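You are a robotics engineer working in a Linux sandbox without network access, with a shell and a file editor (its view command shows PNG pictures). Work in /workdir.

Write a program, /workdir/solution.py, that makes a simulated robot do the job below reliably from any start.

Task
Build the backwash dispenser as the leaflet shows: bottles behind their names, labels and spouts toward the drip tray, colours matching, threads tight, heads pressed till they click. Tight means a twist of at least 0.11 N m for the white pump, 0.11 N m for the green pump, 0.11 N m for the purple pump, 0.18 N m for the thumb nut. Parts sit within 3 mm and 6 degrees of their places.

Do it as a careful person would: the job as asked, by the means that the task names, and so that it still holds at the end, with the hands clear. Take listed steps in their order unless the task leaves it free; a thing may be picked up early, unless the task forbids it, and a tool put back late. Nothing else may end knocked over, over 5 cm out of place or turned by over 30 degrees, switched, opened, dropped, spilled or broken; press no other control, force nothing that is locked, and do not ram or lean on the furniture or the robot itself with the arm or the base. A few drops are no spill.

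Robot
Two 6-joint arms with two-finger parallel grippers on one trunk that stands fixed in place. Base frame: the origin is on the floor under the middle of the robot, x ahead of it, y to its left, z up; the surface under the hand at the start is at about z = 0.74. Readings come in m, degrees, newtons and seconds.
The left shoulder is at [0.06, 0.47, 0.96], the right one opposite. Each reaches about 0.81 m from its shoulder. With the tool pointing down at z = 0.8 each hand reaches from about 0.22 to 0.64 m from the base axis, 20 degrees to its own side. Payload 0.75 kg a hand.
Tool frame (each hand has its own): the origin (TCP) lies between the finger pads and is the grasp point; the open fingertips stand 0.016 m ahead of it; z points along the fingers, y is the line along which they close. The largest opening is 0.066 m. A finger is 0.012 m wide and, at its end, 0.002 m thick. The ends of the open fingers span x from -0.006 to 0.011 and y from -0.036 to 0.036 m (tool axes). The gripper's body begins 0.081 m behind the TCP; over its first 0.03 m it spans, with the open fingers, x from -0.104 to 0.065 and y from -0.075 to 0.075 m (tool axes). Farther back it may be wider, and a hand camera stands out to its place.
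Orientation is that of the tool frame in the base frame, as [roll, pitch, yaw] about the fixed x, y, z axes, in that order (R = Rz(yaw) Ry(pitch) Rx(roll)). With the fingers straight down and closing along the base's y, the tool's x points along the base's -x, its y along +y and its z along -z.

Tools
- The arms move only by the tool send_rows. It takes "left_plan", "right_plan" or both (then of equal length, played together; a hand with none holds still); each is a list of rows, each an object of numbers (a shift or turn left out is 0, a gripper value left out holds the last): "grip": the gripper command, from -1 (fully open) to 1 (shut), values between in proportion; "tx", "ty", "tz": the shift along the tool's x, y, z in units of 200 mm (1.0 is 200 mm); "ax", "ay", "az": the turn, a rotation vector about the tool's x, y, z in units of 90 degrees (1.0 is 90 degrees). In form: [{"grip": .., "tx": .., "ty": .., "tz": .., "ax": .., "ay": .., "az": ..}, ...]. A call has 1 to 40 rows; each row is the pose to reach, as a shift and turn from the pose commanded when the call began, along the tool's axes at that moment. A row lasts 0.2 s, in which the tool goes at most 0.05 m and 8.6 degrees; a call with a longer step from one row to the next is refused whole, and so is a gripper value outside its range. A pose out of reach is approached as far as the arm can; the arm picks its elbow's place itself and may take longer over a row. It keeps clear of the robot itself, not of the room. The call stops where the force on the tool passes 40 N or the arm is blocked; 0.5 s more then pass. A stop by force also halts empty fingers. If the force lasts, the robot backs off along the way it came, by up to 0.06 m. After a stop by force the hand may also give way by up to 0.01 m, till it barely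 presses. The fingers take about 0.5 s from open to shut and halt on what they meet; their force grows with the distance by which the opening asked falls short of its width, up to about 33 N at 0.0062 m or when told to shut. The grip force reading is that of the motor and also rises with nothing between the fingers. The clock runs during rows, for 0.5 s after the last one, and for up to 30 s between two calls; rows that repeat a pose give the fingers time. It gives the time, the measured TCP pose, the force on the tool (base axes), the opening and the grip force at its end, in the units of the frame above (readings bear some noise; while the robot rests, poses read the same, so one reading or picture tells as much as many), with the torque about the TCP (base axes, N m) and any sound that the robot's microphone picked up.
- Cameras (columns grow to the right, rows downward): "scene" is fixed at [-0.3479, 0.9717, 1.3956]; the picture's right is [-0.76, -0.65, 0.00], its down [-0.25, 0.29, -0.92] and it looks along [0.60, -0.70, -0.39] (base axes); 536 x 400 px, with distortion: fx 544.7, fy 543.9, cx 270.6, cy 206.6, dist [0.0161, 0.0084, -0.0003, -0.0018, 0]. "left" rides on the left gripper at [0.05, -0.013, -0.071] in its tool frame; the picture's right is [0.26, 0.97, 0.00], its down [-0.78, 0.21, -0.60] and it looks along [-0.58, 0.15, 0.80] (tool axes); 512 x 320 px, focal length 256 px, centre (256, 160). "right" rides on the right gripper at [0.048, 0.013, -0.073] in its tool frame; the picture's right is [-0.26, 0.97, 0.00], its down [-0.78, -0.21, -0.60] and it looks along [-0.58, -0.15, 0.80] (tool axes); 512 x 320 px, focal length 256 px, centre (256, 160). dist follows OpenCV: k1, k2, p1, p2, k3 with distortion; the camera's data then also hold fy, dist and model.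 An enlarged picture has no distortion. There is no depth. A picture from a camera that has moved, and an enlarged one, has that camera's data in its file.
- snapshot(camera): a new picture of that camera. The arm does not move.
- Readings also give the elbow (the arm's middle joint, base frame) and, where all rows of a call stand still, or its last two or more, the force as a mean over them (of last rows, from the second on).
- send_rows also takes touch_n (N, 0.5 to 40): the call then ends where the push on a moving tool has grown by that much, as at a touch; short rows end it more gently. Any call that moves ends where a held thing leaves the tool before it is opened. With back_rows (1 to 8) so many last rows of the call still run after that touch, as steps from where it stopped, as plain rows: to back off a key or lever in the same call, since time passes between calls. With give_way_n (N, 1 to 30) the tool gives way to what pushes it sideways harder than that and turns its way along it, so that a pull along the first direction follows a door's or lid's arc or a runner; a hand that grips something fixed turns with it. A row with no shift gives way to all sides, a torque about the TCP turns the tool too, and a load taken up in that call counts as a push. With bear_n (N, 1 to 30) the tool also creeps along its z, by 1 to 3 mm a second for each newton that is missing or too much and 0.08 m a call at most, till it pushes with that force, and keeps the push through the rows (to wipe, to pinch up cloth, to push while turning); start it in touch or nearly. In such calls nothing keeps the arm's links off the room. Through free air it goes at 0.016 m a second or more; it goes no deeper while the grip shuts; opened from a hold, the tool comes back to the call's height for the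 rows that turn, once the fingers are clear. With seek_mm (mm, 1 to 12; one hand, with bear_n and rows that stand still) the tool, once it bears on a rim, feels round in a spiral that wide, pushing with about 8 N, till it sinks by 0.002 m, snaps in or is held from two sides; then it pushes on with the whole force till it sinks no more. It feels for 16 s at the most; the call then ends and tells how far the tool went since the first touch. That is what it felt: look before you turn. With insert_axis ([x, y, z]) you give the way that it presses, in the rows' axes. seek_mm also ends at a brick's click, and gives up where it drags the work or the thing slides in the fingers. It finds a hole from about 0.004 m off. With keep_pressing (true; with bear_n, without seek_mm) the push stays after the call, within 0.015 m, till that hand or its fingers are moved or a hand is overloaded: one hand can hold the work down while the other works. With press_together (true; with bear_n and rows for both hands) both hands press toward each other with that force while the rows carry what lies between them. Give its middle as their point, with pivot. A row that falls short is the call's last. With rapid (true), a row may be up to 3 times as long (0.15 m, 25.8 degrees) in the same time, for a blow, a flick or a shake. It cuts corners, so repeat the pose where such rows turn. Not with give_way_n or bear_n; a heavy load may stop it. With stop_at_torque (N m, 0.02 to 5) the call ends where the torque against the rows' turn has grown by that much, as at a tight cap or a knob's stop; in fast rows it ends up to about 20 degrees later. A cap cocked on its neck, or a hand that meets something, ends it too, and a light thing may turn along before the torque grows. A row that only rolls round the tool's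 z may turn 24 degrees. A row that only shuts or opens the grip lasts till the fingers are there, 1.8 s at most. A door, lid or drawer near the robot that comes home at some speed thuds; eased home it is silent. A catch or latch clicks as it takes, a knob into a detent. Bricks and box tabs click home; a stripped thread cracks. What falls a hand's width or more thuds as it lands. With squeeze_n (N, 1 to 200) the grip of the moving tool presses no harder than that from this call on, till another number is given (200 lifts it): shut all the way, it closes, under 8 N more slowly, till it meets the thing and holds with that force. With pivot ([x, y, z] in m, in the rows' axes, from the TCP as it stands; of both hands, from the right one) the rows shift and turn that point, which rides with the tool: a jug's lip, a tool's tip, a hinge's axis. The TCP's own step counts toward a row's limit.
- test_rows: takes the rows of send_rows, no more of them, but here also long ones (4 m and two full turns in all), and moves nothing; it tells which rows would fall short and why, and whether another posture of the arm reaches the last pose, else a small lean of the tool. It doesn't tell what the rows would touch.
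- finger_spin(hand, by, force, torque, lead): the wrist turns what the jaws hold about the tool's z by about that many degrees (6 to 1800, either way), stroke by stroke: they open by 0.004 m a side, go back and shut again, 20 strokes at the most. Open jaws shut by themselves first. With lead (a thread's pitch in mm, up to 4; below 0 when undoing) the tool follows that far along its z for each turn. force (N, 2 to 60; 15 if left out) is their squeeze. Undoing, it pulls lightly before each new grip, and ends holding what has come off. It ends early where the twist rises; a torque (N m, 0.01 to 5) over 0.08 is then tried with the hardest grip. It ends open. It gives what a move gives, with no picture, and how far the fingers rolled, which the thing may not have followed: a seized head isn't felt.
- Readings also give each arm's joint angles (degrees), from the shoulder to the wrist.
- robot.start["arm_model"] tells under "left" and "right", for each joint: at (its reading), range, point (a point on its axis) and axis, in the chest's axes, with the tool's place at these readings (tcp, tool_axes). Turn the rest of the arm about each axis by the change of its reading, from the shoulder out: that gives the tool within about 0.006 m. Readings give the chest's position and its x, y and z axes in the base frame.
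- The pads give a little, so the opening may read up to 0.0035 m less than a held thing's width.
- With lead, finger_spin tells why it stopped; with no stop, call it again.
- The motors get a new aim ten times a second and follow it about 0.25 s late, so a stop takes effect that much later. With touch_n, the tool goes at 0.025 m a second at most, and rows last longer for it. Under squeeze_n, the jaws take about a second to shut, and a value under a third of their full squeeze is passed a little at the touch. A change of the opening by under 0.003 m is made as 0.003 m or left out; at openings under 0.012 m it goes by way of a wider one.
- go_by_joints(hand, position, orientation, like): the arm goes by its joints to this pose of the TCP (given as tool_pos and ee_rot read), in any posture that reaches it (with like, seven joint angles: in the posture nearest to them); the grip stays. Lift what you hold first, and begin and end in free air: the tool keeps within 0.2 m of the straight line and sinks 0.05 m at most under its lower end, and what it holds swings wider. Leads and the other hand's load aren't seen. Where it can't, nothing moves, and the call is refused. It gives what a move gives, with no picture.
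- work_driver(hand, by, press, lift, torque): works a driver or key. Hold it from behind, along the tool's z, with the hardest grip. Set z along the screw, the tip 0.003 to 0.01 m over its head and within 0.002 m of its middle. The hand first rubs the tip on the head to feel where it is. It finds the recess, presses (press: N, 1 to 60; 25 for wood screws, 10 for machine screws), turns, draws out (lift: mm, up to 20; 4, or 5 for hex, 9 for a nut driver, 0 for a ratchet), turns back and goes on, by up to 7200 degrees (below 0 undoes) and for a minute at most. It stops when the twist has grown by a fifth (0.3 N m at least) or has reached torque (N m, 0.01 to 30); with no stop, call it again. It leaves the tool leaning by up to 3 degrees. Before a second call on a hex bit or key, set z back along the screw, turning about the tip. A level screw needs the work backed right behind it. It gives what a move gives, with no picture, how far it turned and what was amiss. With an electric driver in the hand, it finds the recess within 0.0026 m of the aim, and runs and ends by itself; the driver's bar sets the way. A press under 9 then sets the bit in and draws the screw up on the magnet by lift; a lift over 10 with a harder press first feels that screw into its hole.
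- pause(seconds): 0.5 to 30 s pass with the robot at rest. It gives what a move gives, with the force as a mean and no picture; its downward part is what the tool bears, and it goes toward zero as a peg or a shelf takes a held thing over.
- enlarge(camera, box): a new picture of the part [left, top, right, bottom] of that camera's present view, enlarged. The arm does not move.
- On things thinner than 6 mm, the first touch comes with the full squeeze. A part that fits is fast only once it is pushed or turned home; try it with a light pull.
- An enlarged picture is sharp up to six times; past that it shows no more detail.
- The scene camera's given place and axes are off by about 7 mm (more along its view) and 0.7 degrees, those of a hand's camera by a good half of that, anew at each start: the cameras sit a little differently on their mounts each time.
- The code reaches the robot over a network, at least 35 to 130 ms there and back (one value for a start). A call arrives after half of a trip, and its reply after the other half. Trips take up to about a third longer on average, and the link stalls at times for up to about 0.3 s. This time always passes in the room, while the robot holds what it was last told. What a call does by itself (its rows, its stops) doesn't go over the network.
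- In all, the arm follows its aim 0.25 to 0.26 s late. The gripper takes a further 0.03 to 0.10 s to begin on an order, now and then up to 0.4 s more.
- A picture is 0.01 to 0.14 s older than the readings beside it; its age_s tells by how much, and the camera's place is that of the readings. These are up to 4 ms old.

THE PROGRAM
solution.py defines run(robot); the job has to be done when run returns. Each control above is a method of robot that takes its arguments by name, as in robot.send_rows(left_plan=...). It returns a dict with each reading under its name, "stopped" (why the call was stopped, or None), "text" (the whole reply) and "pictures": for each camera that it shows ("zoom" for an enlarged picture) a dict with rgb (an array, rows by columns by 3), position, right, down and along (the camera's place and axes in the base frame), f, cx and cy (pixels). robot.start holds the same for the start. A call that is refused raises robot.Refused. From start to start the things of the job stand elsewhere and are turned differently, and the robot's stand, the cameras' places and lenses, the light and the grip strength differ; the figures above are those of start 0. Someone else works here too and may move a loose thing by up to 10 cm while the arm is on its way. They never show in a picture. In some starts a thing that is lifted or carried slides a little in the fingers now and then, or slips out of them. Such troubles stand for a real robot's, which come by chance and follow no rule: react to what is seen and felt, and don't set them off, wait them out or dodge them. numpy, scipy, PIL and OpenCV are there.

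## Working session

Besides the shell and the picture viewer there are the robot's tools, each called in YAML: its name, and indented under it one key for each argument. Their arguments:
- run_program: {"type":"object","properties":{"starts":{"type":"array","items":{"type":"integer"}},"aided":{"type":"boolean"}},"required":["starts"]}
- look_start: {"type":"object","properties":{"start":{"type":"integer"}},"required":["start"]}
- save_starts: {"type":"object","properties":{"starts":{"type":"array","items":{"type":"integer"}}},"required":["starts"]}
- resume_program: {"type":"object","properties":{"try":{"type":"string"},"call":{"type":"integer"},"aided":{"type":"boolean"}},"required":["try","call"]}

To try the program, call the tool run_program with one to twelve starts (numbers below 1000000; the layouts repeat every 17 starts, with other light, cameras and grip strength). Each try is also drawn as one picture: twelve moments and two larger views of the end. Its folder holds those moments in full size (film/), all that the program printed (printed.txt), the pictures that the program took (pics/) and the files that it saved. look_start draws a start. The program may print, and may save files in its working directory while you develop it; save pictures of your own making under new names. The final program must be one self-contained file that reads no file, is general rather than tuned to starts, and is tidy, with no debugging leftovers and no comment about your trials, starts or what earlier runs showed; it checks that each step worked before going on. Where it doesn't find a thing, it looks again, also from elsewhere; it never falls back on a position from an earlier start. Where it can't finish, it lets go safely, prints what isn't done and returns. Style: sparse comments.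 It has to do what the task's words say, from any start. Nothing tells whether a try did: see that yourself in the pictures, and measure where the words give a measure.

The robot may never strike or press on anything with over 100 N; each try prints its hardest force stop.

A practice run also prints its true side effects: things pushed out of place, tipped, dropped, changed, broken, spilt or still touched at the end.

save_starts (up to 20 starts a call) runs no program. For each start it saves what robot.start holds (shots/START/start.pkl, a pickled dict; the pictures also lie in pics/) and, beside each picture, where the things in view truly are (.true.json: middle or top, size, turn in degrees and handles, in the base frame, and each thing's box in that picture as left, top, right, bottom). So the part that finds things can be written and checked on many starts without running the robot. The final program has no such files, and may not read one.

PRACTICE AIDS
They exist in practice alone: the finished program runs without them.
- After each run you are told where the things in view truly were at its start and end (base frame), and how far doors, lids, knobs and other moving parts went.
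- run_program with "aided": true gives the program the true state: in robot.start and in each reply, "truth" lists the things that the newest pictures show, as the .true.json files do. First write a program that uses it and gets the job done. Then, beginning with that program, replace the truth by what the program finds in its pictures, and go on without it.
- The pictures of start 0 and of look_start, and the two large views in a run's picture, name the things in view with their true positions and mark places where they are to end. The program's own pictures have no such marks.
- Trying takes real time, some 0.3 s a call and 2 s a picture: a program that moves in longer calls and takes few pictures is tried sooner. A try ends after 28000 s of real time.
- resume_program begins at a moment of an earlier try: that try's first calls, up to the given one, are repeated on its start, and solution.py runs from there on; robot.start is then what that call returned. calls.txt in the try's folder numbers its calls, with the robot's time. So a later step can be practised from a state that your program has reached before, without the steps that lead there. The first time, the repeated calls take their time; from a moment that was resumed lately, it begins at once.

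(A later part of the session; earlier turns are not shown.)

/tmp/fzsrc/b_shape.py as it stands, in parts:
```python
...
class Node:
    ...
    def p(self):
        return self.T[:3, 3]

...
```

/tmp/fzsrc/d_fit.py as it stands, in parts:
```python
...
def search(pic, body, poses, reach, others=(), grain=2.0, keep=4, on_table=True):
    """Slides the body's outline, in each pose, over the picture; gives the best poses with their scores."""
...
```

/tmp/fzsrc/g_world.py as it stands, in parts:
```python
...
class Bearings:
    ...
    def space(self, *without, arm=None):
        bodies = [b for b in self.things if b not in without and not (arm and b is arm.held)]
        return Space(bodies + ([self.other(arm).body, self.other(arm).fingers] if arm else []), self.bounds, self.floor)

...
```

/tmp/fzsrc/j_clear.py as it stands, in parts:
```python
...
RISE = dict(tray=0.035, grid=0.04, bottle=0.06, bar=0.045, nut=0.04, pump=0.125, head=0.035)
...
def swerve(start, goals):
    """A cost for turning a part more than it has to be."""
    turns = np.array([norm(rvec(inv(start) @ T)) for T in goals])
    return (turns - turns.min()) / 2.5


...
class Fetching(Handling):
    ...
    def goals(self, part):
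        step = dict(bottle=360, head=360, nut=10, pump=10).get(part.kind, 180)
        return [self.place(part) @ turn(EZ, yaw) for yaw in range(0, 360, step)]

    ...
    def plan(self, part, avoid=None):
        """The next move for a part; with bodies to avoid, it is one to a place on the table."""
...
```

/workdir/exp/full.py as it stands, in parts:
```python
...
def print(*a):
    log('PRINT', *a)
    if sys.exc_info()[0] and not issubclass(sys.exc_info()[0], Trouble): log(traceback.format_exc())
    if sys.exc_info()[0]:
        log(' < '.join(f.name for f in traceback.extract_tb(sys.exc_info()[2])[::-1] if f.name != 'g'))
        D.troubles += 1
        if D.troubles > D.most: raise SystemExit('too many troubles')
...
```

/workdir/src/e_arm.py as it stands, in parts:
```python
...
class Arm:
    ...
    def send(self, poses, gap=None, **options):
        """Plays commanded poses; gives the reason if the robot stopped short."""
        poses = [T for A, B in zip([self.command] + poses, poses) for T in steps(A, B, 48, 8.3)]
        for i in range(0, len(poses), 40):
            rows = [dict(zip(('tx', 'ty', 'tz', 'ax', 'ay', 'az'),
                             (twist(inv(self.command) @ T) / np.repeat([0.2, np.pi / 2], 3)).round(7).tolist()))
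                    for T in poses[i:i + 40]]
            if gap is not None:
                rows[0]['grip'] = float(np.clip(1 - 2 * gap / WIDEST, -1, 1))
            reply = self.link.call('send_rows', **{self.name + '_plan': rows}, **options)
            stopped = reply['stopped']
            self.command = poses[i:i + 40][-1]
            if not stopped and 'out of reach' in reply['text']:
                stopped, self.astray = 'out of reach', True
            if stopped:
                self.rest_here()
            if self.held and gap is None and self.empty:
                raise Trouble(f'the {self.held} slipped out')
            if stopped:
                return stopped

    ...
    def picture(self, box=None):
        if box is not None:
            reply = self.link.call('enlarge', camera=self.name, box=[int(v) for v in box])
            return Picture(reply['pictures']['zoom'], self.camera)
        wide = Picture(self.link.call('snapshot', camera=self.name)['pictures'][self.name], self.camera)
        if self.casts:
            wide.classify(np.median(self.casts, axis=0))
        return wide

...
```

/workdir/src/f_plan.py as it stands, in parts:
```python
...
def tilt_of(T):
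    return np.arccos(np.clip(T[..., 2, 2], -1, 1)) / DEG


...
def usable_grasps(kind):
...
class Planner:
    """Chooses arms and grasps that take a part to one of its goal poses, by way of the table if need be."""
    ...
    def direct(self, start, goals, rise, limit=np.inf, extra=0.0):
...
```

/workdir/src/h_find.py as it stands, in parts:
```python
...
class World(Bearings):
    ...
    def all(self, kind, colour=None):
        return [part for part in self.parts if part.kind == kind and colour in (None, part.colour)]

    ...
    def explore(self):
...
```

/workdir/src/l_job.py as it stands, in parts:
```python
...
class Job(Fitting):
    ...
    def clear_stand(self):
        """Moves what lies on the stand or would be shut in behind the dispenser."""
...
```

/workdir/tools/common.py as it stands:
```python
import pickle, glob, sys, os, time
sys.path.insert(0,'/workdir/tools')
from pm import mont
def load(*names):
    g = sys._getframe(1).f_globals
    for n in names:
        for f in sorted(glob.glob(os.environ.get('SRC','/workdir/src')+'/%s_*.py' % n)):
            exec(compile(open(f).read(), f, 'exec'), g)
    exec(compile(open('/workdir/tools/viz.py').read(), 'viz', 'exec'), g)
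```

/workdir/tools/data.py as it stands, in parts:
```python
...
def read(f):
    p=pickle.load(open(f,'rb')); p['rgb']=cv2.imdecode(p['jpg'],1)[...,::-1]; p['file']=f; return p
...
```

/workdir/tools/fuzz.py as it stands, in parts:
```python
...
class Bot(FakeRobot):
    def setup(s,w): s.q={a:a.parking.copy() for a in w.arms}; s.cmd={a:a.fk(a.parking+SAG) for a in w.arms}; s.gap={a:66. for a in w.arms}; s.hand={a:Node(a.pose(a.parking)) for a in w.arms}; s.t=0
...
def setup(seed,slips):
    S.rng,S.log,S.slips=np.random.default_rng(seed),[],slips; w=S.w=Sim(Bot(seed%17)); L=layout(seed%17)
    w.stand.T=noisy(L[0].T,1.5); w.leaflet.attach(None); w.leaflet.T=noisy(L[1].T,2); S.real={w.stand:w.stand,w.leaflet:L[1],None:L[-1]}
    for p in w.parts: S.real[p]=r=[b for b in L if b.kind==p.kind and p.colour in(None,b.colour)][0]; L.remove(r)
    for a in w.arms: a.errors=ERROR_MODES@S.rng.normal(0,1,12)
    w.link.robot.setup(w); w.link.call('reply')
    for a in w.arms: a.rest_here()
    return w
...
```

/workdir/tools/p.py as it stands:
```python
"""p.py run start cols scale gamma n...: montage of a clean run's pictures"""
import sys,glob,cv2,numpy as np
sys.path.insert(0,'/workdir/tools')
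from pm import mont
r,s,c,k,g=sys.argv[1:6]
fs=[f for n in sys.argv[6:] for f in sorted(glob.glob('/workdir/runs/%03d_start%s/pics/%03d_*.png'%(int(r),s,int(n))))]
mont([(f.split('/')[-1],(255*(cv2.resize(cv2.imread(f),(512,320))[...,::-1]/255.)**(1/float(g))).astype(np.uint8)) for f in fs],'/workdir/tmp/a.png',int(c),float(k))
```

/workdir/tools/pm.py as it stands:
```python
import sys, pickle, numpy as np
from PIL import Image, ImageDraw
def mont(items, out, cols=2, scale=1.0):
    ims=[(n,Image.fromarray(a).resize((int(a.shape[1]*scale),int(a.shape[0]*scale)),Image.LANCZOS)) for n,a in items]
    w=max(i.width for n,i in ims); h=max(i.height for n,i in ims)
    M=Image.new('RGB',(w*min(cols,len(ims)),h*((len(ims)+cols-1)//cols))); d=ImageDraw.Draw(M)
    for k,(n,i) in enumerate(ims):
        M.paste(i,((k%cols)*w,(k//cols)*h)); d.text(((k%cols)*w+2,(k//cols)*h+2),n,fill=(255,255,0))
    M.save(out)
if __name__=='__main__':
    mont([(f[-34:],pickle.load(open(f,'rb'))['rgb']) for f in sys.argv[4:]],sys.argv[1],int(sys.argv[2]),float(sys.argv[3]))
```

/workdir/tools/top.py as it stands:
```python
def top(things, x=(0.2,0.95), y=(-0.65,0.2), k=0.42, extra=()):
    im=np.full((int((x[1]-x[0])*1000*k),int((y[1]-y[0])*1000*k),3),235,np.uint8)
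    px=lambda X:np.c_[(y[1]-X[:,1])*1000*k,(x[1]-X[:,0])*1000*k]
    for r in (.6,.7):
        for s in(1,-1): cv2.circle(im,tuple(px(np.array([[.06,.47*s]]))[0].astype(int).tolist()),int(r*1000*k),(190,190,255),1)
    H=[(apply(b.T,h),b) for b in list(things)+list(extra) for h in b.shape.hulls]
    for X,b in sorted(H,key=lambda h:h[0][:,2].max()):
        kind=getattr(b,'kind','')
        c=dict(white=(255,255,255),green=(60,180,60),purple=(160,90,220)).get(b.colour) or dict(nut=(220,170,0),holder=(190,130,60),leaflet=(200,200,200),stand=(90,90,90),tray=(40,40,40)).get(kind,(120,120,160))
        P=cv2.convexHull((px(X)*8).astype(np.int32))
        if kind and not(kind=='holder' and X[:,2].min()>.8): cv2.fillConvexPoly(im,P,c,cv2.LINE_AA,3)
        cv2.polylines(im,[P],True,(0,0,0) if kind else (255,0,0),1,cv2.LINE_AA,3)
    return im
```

View /workdir/tmp/b.png

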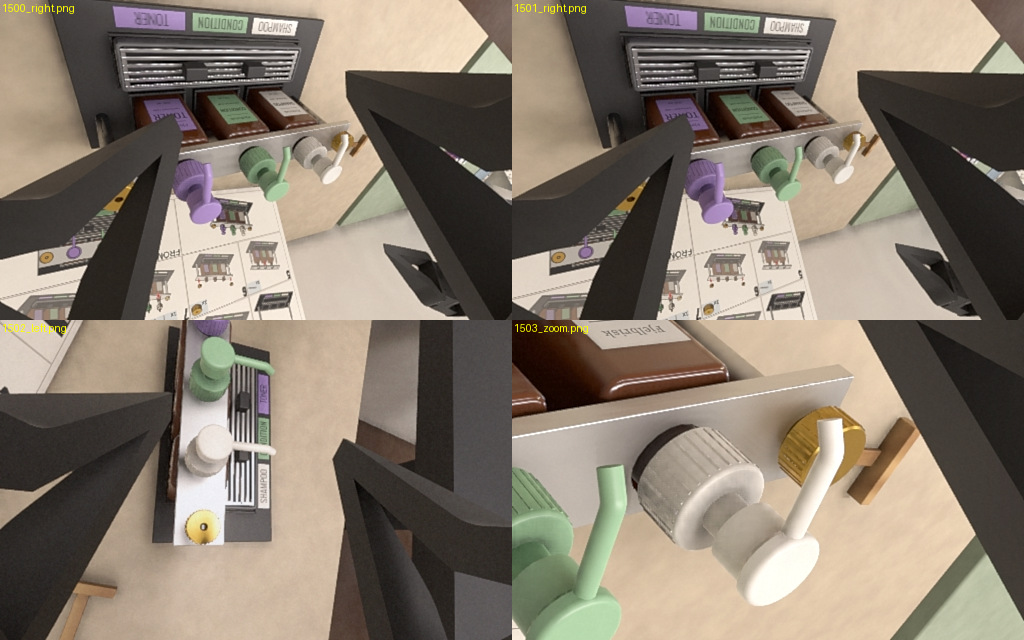

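View /workdir/tmp/a.png

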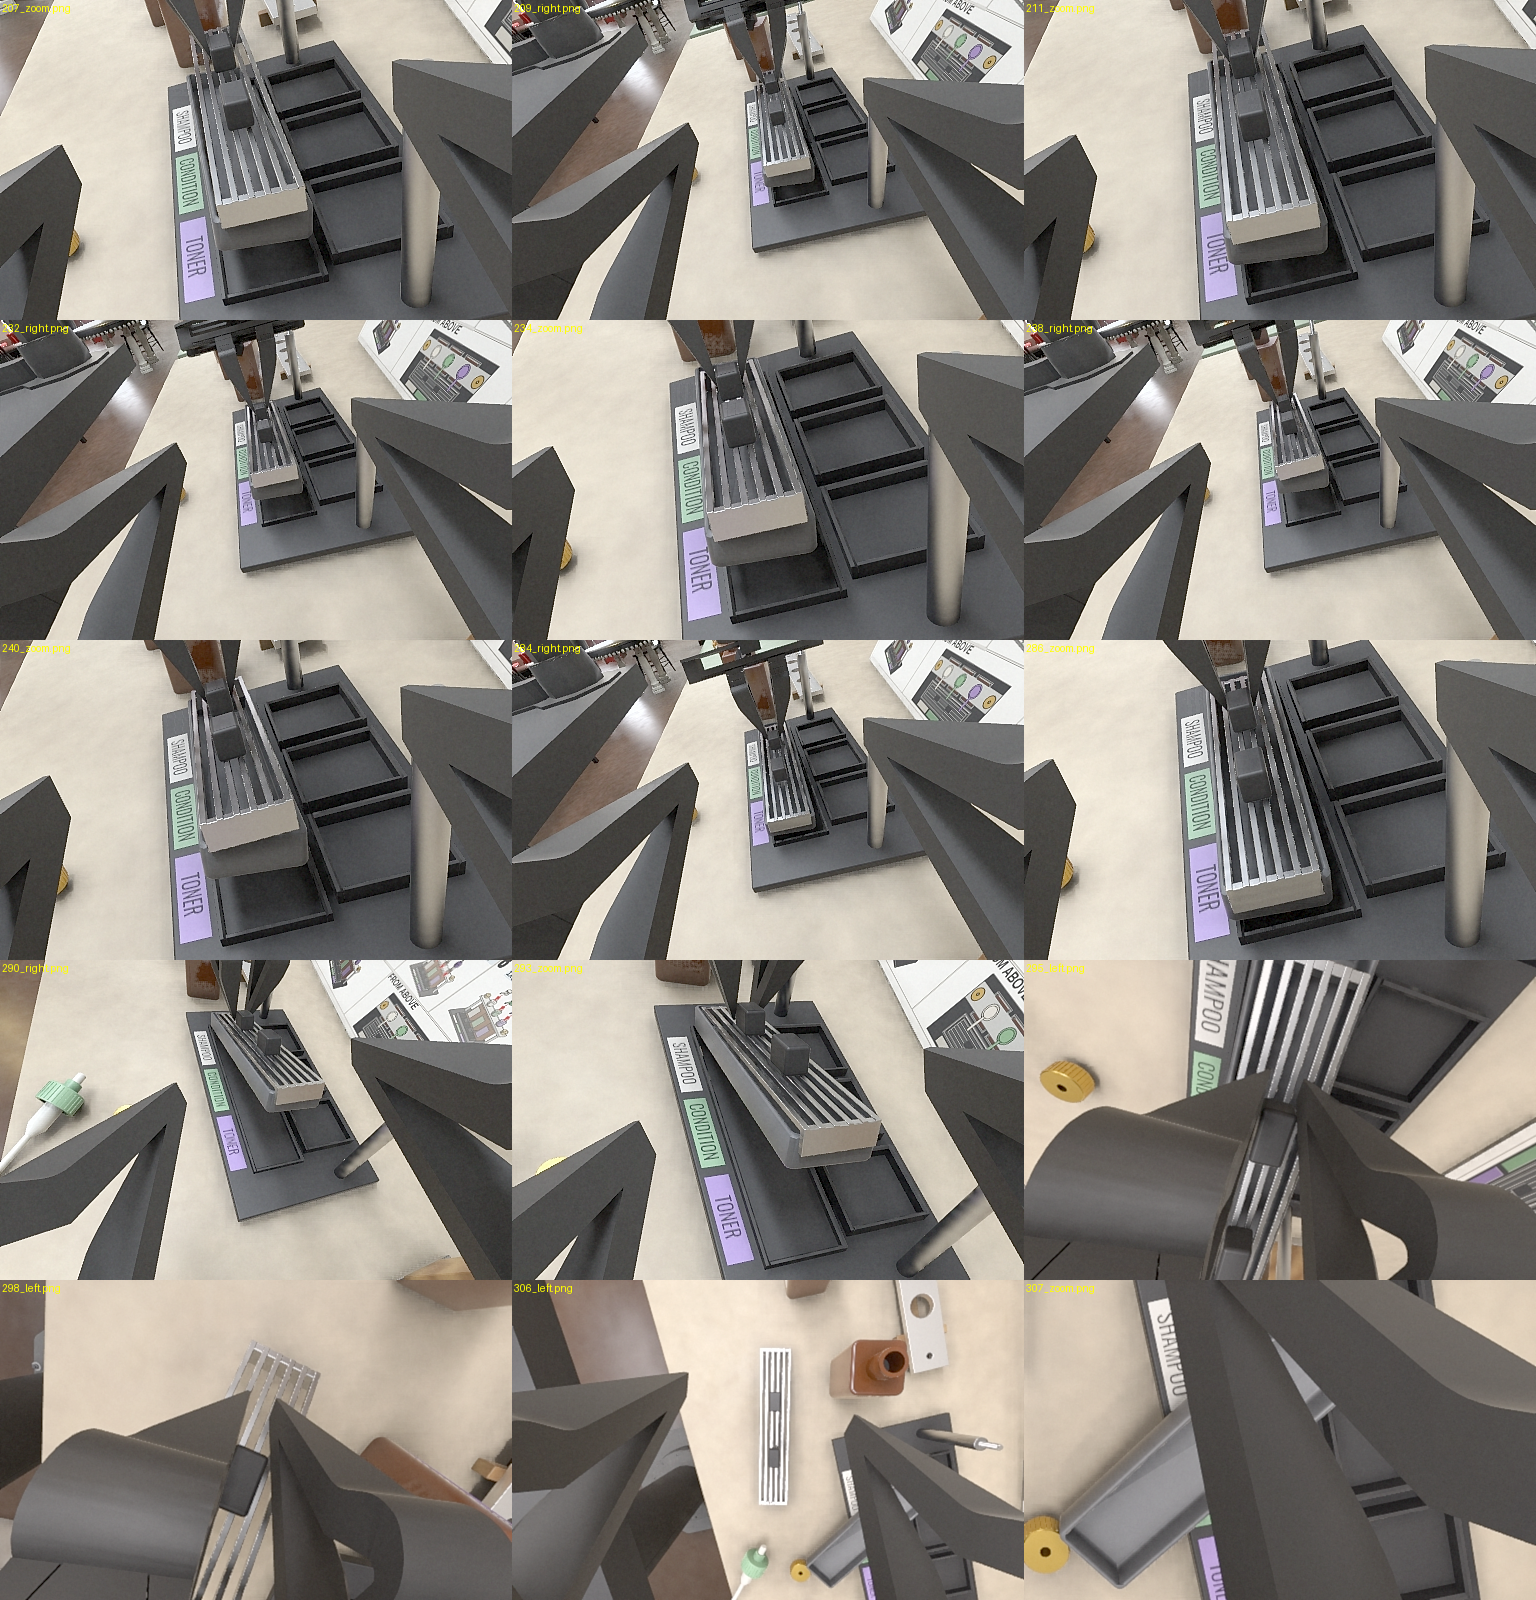

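```bash
cd /workdir && python tools/p.py 50 213 3 0.8 1.2 1479 1484 1491 1493 1497 1488; cp tmp/a.png tmp/b.png; ls runs/050_start211/pics | grep png | sort -n | sed -n '55,96p' | tr '\n' ' '; awk 'NR>=118 && NR<=175' runs/050_start211/calls.txt | cut -c1-100 | tr '\n' '|' | sed 's/send_rows/sr/g; s/snapshot/sn/g'
```

```text
096_right.png 097_zoom.png 098_zoom.png 101_right.png 104_right.png 105_zoom.png 107_right.png 108_zoom.png 111_right.png 112_zoom.png 115_left.png 116_zoom.png 119_left.png 120_zoom.png 123_left.png 124_zoom.png 126_left.png 127_zoom.png 129_left.png 133_right.png 134_zoom.png 137_right.png 139_right.png 143_right.png 146_right.png 148_left.png 149_left.png 150_right.png 151_zoom.png 153_left.png 154_right.png 155_zoom.png 174_left.png 175_right.png 176_zoom.png 182_left.png 183_right.png 184_zoom.png 188_left.png 190_left.png 197_left.png 200_left.png 118 184.0 s sn|119 186.1 s sr|120 187.6 s sr|121 190.3 s sr|122 190.3 s sn|123 193.8 s sr|124 193.8 s sn|125 197.3 s sr|126 197.4 s sn|127 197.5 s sn|128 197.6 s sn|129 197.7 s enlarge|130 200.1 s sr|131 200.2 s sn|132 200.2 s sn|133 200.3 s enlarge|134 201.8 s sr|135 202.5 s sr|136 203.3 s sr|137 204.1 s sr|138 204.9 s sr|139 205.8 s sr|140 206.6 s sr|141 207.3 s sr|142 208.1 s sr|143 208.9 s sr|144 209.7 s sr|145 210.5 s sr|146 211.2 s sr|147 212.0 s sr|148 212.8 s sr|149 213.6 s sr|150 214.3 s sr|151 214.4 s sn|152 214.5 s sn|153 214.6 s enlarge|154 216.2 s sr|155 217.4 s sr|156 219.6 s sr|157 220.6 s sr|158 220.6 s sn|159 220.7 s sn|160 220.8 s enlarge|161 225.7 s sr|162 231.1 s sr|163 231.2 s sn|164 233.5 s sr|165 233.5 s sn|166 235.5 s sr|167 236.3 s sr|168 237.1 s sr|169 237.9 s sr|170 238.8 s sr|171 241.5 s sr|172 241.5 s sn|173 252.8 s sr|174 252.9 s sn|175 254.2 s sr|
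```

View /workdir/tmp/b.png

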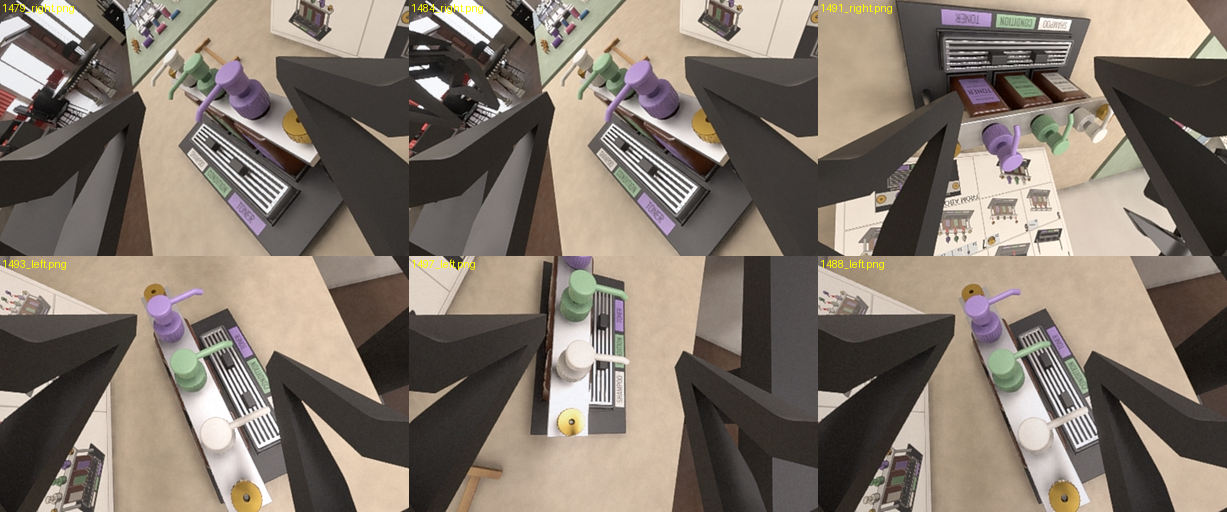

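```bash
cd /workdir; python tools/p.py 50 211 3 1 1.7 151 155 176 175 184 183 204 206 207 210 211 233
```

```text
(no output)
```

View /workdir/tmp/a.png

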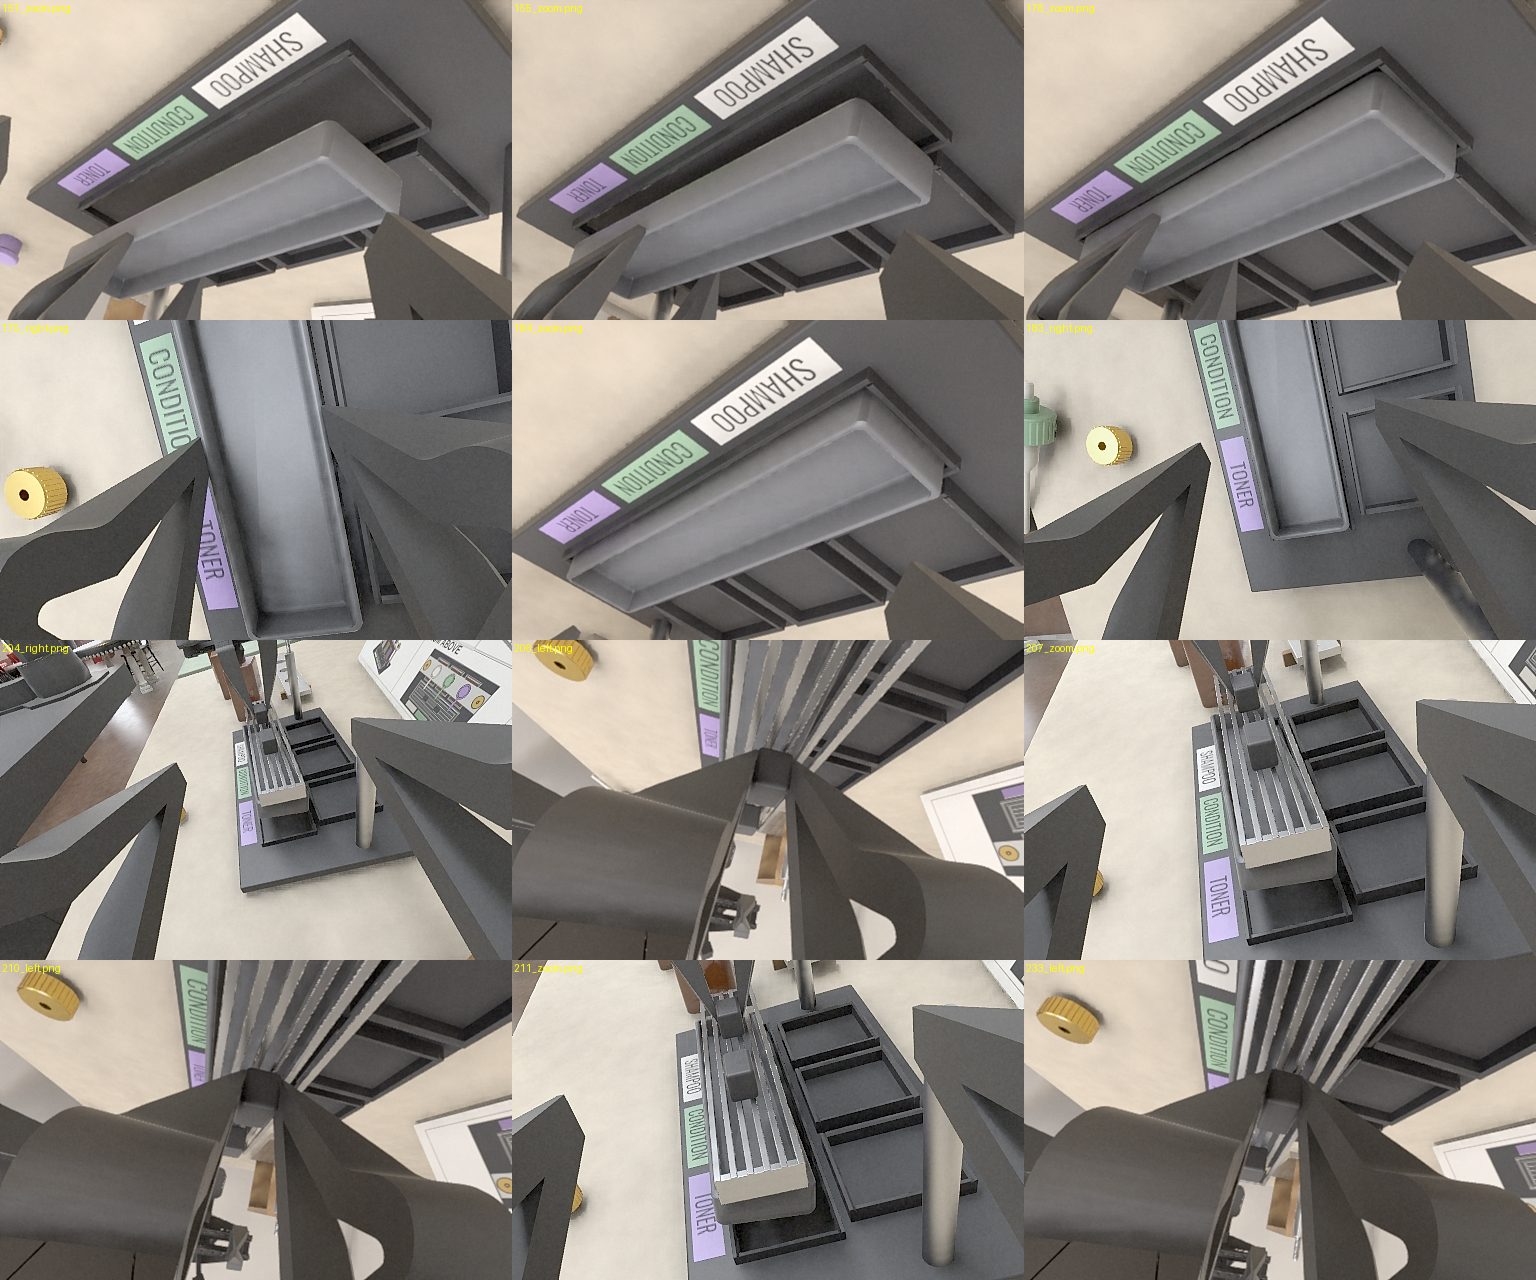

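```bash
cd /workdir && python tools/p.py 50 211 2 1.4 1.7 197 200 202 293; grep -n "def grid_shape" -A14 src/c_models.py; grep -n "def tray_shape" -A12 src/c_models.py; cat exp/spies.py exp/full.py
```

```text
65:def grid_shape(s):
66-    s.paint(DARK, 0, (-39, -31, 31, 39), 23)
67-    s.paint(WHITE | DARK, pm(10), (-95, -65, 0, 65, 95), 12)
68-    s.box(pm(19), pm(101), (0, 14))
69-    s.rect(pm(19.1), pm(101), 14, 1)
70-    s.rect(pm(19.1), pm(101), 0, -1, 0.2, weight=0.5)
71-    for y in (-35, 35):
72-        s.block(pm(7.5), pm(12, y), (14, 30.3), 3.7, pol=1, weight=2, foot=0.3)
73-    for x in (-14, -7, 0, 7, 14):
74-        s.rect(pm(2, x), pm(96.5), 14, pol=1, weight=0.15)
75-
76-
77-def nut_shape(s):
78-    s.paint(BRASS, pm(6), pm(6), 11)
79-    s.drum(4.6, 16.5, 13.7)
54:def tray_shape(s):
55-    s.paint(DARK, pm(12), (-98, -75, -40, 0, 40, 75, 98), 9)
56-    s.box(pm(23), pm(105), (0, 2.5))
57-    s.walls(pm(21), pm(103), (0, 16.5), 2)
58-    s.rect(pm(23.2), pm(105.1), 18.3, 1, 2.7, trim=3)
59-    s.rect(pm(23.2), pm(105.1), 0, -1, 2.7, weight=0.4, trim=3)
60-    for k in (-1, 1):
61-        s.edge((k * 21, -100, 16.5), (k * 21, 100, 16.5), (-k, 0, 1))
62-        s.edge((-18, k * 103, 16.5), (18, k * 103, 16.5), (0, -k, 1))
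63-
64-
65-def grid_shape(s):
66-    s.paint(DARK, 0, (-39, -31, 31, 39), 23)
spy(Handling, 'track', lambda r, w, arm, part, *a: (bool(r), part, '%.2f %.0f' % w.note[:2], tw(w.note[2]), tw(w.note[3])))
spy(Handling, 'measure', lambda r, w, arm, *a: ('%.2f %.0f' % (r, w.note[0]), tw(w.note[1]), 'sd', tw(w.note[2]), 'gap %.1f' % arm.gap, arm.force))
spy(Handling, 'find_stand', lambda r, w, arm: (arm, '%.2f' % w.note[0], tw(w.note[1]), ps(w.stand.T)))
spy(Handling, 'take', lambda r, w, p, m: (r, p, 'gap %.1f of %.1f' % (m.arm.gap, m.width), tw(twist(inv(p.T @ m.grasp) @ m.arm.hand.T))))
spy(Fetching, 'plan', lambda m, w, p, *a: m and '==== %s %s cost %.1f %s grasp %s lean %.0f/%.0f q %s %s' % (p, m.arm, m.cost, 'relay' if m.then else 'direct', ps(m.grasp), 180 - tilt_of(p.T @ m.grasp), 180 - tilt_of(m.goal @ m.grasp), m.arm.joints(p.T @ m.grasp).round(), m.arm.joints(m.goal @ m.grasp).round()))
spy(World, 'discover', lambda r, w, arm, wide: (arm, wide.n, w.missing()))
spy(World, 'recheck', lambda r, w, part, *a: (r, part, part in w.rough, ps(part.T)))
spy(Fetching, 'drag', lambda r, w, h, goal: (ps(h.T), ps(goal)))
def true_off(part):
    """truth of the part in the true stand's axes"""
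    T = [t for t in D.truth.values() if kind_of(t['name']) == part.kind and part.colour in (None, colour_of(t['name'])) and t['n'] > D.n - 5]
    if not T or 'dispenser stand' not in D.truth: return ''
    t = min(T, key=lambda t: norm(t['centre'] - part.middle)); S = D.truth['dispenser stand']
    P = frame(D.w.stand.T, (*S['centre'][:2], TABLE)) @ inv(D.w.stand.T) @ part.T
    return 'err %s tilt %s' % (((apply(P, part.shape.middle) - t['centre']) / MM).round(1), t['tilt'])
spy(Job, 'sight', lambda f, w, arm, part, seat, *a: '%s sc %.2f F %s %s' % (w.off(part, seat.T), f, arm.force, true_off(part)))
_edge = Arm.edge
def edge(self, T, scale, point):
    r = _edge(self, T, scale, point); m = -self.miss(getattr(self, 'final', T), point)
    D.edges and log('   e', (m / margins(1, 1)).round(1), self.taut[:3].round(1), self.force)
    return r
Arm.edge = edge
_sink = Arm.sink
def sink(self, T, *a, **k):
    self.final = T; r = _sink(self, T, *a, **k); del self.final; log('sink', r, (-self.miss(T, a[1]) / margins(1, 1)).round(1), self.force); return r
Arm.sink = sink
spy(Arm, 'wiggle', lambda r, a, T, point, *b, **k: ((-a.miss(T, point) / margins(1, 1)).round(1), a.force))
def START(): return int(os.getcwd().split("start")[-1]) if "start" in os.getcwd() else 0
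def truth_of(part):
    T = [t for t in D.w.link.reading.get('truth') or [] if kind_of(t['name']) == part.kind]
    t = min(T, key=lambda t: norm(t['centre'] - part.middle)) if T else None
    return t and (t['centre'], t['foot_top_z'], t['yaw'], t['tilt'])
spy(Handling, 'find_hand', lambda f, w, arm, *a, **k: (tw(w.note), ' '.join('%s %.2f/%.0f' % (b.kind, f.score(b), s) for b, s in f.seen.items() if s > 8)))
spy(Job, 'wrench', lambda r, w, p: (p, r[0], 'lean %.0f' % (180 - tilt_of(r[1])), r[2], r[0].joints(shift(*p.p) @ r[1]).round(), r[0].joints(shift(*p.p) @ turn(EZ, -r[2]) @ r[1]).round()))
_swing = Job.swing
def swing(w, arm, H, axis, start, end, *a, **k):
    r = _swing(w, arm, H, axis, start, end, *a, **k)
    if end < start: log('stroke', end, k.get('stop_at_torque'), bool(r), 'tz %.2f went %.0f' % (arm.torque[2], yaw_of(arm.hand.T @ inv(H))), (apply(inv(w.stand.T), axis) / MM).round(1), arm.gap)
    return r
Job.swing = swing
spy(Job, 'examine', lambda r, w, p: (r, p))
spy(Handling, 'haul', lambda r, w, arm, T, *a: (tw(arm.miss(T, (0, 0, 0))), arm.force, arm.gap))
import builtins
def print(*a):
    log('PRINT', *a)
    if sys.exc_info()[0] and not issubclass(sys.exc_info()[0], Trouble): log(traceback.format_exc())
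    if sys.exc_info()[0]:
        log(' < '.join(f.name for f in traceback.extract_tb(sys.exc_info()[2])[::-1] if f.name != 'g'))
        D.troubles += 1
        if D.troubles > D.most: raise SystemExit('too many troubles')
D.troubles, D.most = 0, 7
_persist = Job.persist
def persist(self, step, *a):
    name = getattr(step, '__name__', '')
    r = _persist(self, step, *a)
    log('STEP', name, a if a and isinstance(a[0], Part) else '', r, a and isinstance(a[0], Part) and truth_of(a[0]), 'clock', self.link.reading['clock'], 'real %.0f' % (time.time() - D.t0)); checkpoint(self)
    return r
Job.persist = persist
@guarded
def run(robot):
    D.w = Job(robot); D.w.build()
```

View /workdir/tmp/a.png

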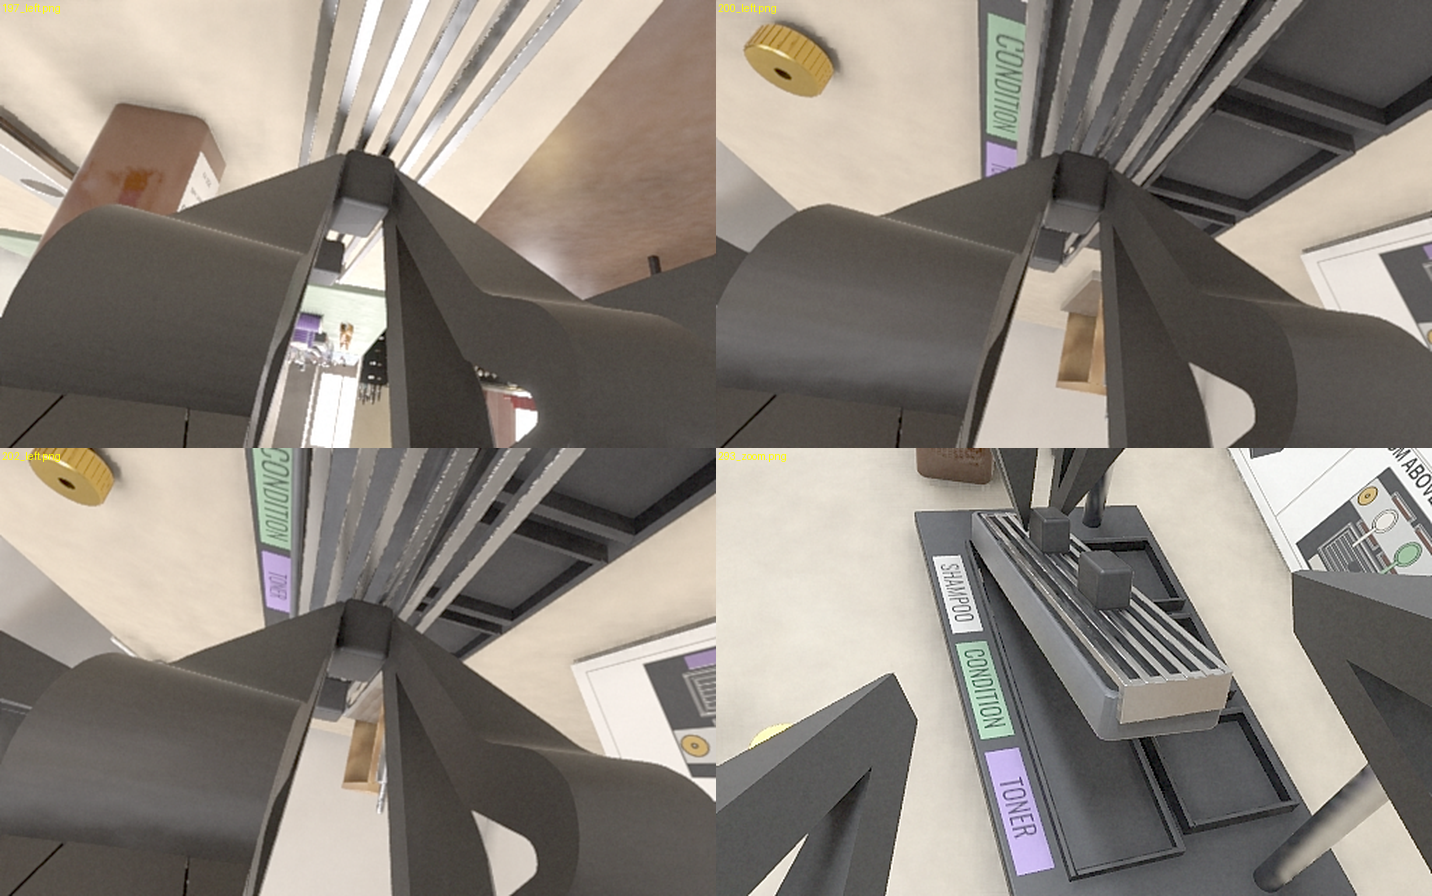

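```bash
cd /workdir && cat > tmp/m65.py <<'E'
import glob,re,pickle,numpy as np,sys
for kind in ('grid','tray'):
  R=[]
  for d in sorted(glob.glob('runs/0[34]*_start*')):
    try: L=open(d+'/out.txt').read().splitlines()
    except: continue
    if int(d[5:8])<36: continue
    T={int(l.split()[0]):float(l.split()[1]) for l in open(d+'/calls.txt') if l.split()[0].isdigit()}
    for i,l in enumerate(L):
        if 'plan ==== '+kind in l:
            g=re.search(r'(left|right) cost (\S+) (\w+) grasp \[(.*?)\] yaw (\S+) tilt (\S+)',l)
            M=[]
            for m in L[i+1:i+14]:
                if 'PRINT' in m or 'plan' in m or 'find_stand' in m: break
                if ' measure ' in m: M.append((int(m[1:m.index(']')]),re.findall(r'\[([-\d. ]+)\] (?:mm|deg)',m)))
            if len(M)>1:
                G=np.array(g[4].split(),float)
                R.append((round(T[M[1][0]]-T[M[0][0]],1),d[5:8]+'_'+d.split('start')[1],int(d.split('start')[1])%17,g[1][0],g[3][0],abs(G[1]),float(g[5]),round(180-float(g[6])),M[0][1][1],'->',M[1][1][1]))
  print(kind)
  for r in sorted(R):
      if r[0]>5.5 or np.abs(np.array(r[-1].split(),float)).max()>3 or abs(abs(r[6])-90)>10: print(*r)
  print(len(R))
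E
python tmp/m65.py
```

```text
grid
1.3 048_198 11 r d 35.0 180.0 20 -0.09 -0.14 -0.15 -> -0.01 -0.37 -0.  
2.3 036_136 0 r d 35.0 180.0 45 0.5  0.13 0.25 -> -0.17  3.58 -0.08
2.4 038_153 0 r d 35.0 180.0 45  0.06 -0.09  0.11 -> 0.06 0.64 0.06
2.4 049_204 0 r d 35.0 180.0 45  0.33 -0.83  0.09 -> 0.11 0.53 0.05
2.6 045_187 0 r d 35.0 180.0 45  0.61 -0.31  0.2  ->  0.16 -0.76  0.02
3.3 036_137 1 l d 35.0 -0.0 15  0.01 -1.33  0.44 -> -0.05 -0.08 -0.04
3.4 038_154 1 l d 35.0 -0.0 15 -0.71 -0.33 -0.19 -> 0.18 0.03 0.04
3.4 045_188 1 l d 35.0 -0.0 15 -0.72 -0.79 -0.37 ->  0.15 -0.32  0.08
3.4 049_205 1 l d 35.0 -0.0 15 -0.01 -1.03 -0.44 -> 0.09 0.11 0.12
3.5 049_202 15 l d 36.0 -90.0 30 -0.58 -0.46 -0.11 -> -0.77  3.23  0.27
5.9 038_155 2 l d 36.7 90.0 35 -0.49 -0.51 -0.05 -> 0.14 0.03 0.07
6.3 045_189 2 l d 36.7 -90.0 35 -0.3  -1.28  0.27 -> -0.01 -0.22  0.1 
7.0 038_169 16 l d 41.6 90.0 25 -0.01 -0.17  0.04 ->  0.15  0.1  -0.02
7.2 045_186 16 l d 41.6 -90.0 25  0.37  0.1  -0.76 -> 0.14 0.35 0.01
7.6 037_150 14 l d 42.0 90.0 30  0.31 -0.83  0.16 ->  0.13  0.59 -0.25
8.2 045_184 14 l d 42.0 90.0 30 -0.3  -0.49 -0.01 ->  0.02  0.35 -0.07
8.3 049_201 14 l d 42.0 90.0 30  0.01 -0.51  0.56 ->  0.19  0.33 -0.18
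8.8 049_203 16 l d 41.6 90.0 25  0.39  0.16 -0.72 ->  0.04 -6.51  0.33
9.0 036_144 8 l d 35.0 -0.0 15 -0.11  0.22  0.09 -> -0.29 -0.73 -0.11
9.3 036_143 7 l d 36.0 90.0 30  1.62  1.13 -0.13 -> -1.07  1.41  0.32
10.3 044_178 8 l d 40.5 90.0 15 -0.8   0.37  0.34 ->  0.1   0.11 -0.28
11.1 038_161 8 l d 40.5 90.0 15 0.22 0.15 1.06 -> -0.39 -4.49 -1.34
12.9 038_160 7 l d 36.0 90.0 30 1.44 0.56 0.27 -> -1.57 -0.35  0.02
13.0 044_177 7 l d 36.0 90.0 30 0.57 0.96 0.35 ->  0.7   2.38 -0.49
72
tray
1.4 049_206 2 l d 103.7 180.0 15  0.37  0.77 -0.77 -> 0.1  0.02 0.  
2.1 048_192 5 l d 103.7 -0.0 10  0.38  3.56 -0.76 -> -0.09  1.09 -0.35
2.4 036_138 2 l d 103.7 180.0 15 -0.69  0.89 -0.16 -> 0.03 2.97 0.09
2.4 038_155 2 l d 103.7 180.0 20 -0.76  1.87 -0.7  ->  0.37 -4.17 -0.08
2.5 045_189 2 l d 103.7 180.0 20 -0.68 -1.01 -0.23 -> -0.25  2.22 -0.04
2.6 049_206 2 l d 103.7 180.0 20 -0.34  1.84 -0.14 -> -0.75  4.94 -0.72
2.7 037_151 15 l d 103.7 180.0 20 -0.68  1.91 -0.62 ->  0.12  4.23 -0.01
2.8 036_136 0 r d 103.7 -0.0 20 -0.08  2.31 -0.18 -> 0.58 4.77 0.27
2.8 038_153 0 r d 103.7 -0.0 20  0.71  2.02 -0.24 -> -1.29  4.35 -0.55
2.8 049_202 15 l d 103.7 180.0 20 -0.94  1.57 -0.32 -> -0.31  3.04 -0.22
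2.8 049_204 0 r d 103.7 -0.0 20  0.61  8.33 -0.13 -> 0.44 0.44 0.22
2.9 045_184 14 r d 103.7 180.0 25  1.04  2.1  -0.17 -> 0.47 1.78 0.15
3.0 049_203 16 l d 103.7 180.0 15 -0.4  -1.52 -0.18 -> -0.64  3.59 -0.06
3.1 045_187 0 l d 103.7 -0.0 25 0.95 9.44 0.06 ->  0.02  5.   -0.17
3.2 045_187 0 r d 103.7 -0.0 20  0.58  1.64 -0.35 ->  -0.46 -27.99  -0.04
3.4 036_141 5 l d 15.8 -90.0 35 -0.28  0.2   0.23 -> 0.53 3.12 0.28
3.5 037_150 14 r d 103.7 180.0 25   1.04 -10.88  -0.1  ->  0.1  -1.49  0.64
3.8 049_201 14 r d 103.7 180.0 25   0.71 -20.03  -0.42 ->  1.51  2.2  -0.27
4.5 048_193 6 r d 103.7 180.0 15  0.08  4.15 -0.16 -> 0.06 0.08 0.2 
9.1 045_185 15 r d 33.5 90.0 30 -0.09  0.2   0.29 -> -0.32 -0.35 -0.17
15.1 048_193 6 l d 103.7 180.0 10   0.09 -28.22   0.53 -> -0.25 39.5  -0.33
68
```

```bash
cd /workdir && cat > tmp/m66.py <<'E'
import sys; argv=sys.argv; __name__='x'; exec(open('/workdir/tools/fuzz.py').read())
def d(m,p): return '%s %.1f y%.0f lean%.0f'%(m.arm,m.cost,m.grasp[1,3]*1000,180-tilt_of(p.T@m.grasp)) if m else None
for seed in map(int,argv[1:]):
    w=setup(seed,0); w.explore(); w.clear_stand(); p,=w.all('tray'); out=[]
    C=usable_grasps('tray')[3]; E=usable_grasps('tray')[1]<3
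    for c in (4,40):
        C[E]=c; pl=Planner(w.arms,p,w.space(p)); m=pl.direct(p.T,w.goals(p),RISE['tray'],extra=swerve(p.T,w.goals(p))); out.append('direct '+str(d(m,p)))
    m=w.plan(p); out.append('plan '+d(m,p)+(' then '+d(m.then,p) if m.then else '')); C[E]=4
    builtins.print(seed,' | '.join(out),flush=True)
E
export OMP_NUM_THREADS=1 OPENBLAS_NUM_THREADS=1; seq 0 16 | xargs -P2 -n1 python tmp/m66.py | sort -n
```

```text
0 direct right 9.1 y-104 lean40 | direct right 45.1 y-104 lean40 | plan right 45.1 y-104 lean40
2 direct left 6.7 y-104 lean25 | direct left 17.7 y-29 lean40 | plan right 12.2 y4 lean5 then left 12.2 y-29 lean40
3 direct right 4.8 y-9 lean30 | direct right 4.8 y-9 lean30 | plan right 4.8 y-9 lean30
4 direct right 5.4 y-20 lean45 | direct right 5.4 y-20 lean45 | plan right 5.4 y-20 lean45
5 direct left 5.0 y-16 lean35 | direct left 5.0 y-16 lean35 | plan left 5.0 y-16 lean35
6 direct right 5.3 y15 lean40 | direct right 5.3 y15 lean40 | plan right 5.3 y15 lean40
7 direct right 6.0 y-34 lean35 | direct right 6.0 y-34 lean35 | plan right 6.0 y-34 lean35
8 direct left 6.2 y-22 lean35 | direct left 6.2 y-22 lean35 | plan left 6.2 y-22 lean35
9 direct left 5.6 y-34 lean30 | direct left 5.6 y-34 lean30 | plan left 5.6 y-34 lean30
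10 direct left 5.0 y-15 lean40 | direct left 5.0 y-15 lean40 | plan left 5.0 y-15 lean40
11 direct right 7.0 y-34 lean35 | direct right 7.0 y-34 lean35 | plan right 7.0 y-34 lean35
12 direct left 6.4 y34 lean30 | direct left 6.4 y34 lean30 | plan left 6.4 y34 lean30
13 direct left 4.5 y-16 lean30 | direct left 4.5 y-16 lean30 | plan left 4.5 y-16 lean30
14 direct right 7.2 y104 lean25 | direct right 43.2 y104 lean25 | plan right 7.0 y-4 lean0 then left 7.0 y-35 lean40
15 direct left 6.6 y-104 lean15 | direct right 8.3 y-15 lean45 | plan right 8.3 y-15 lean45
16 direct left 6.4 y-104 lean15 | direct left 6.8 y-34 lean30 | plan left 6.8 y-34 lean30Traceback (most recent call last):
  File "/workdir/tmp/m66.py", line 4, in <module>
    w=setup(seed,0); w.explore(); w.clear_stand(); p,=w.all('tray'); out=[]
                     ~~~~~~~~~^^
  File "/workdir/src/h_find.py", line 338, in explore
    self.survey()
    ~~~~~~~~~~~^^
  File "/workdir/src/h_find.py", line 224, in survey
    raise Trouble(f'cannot find: {missing}')
x.Trouble: cannot find: [green bottle]
```

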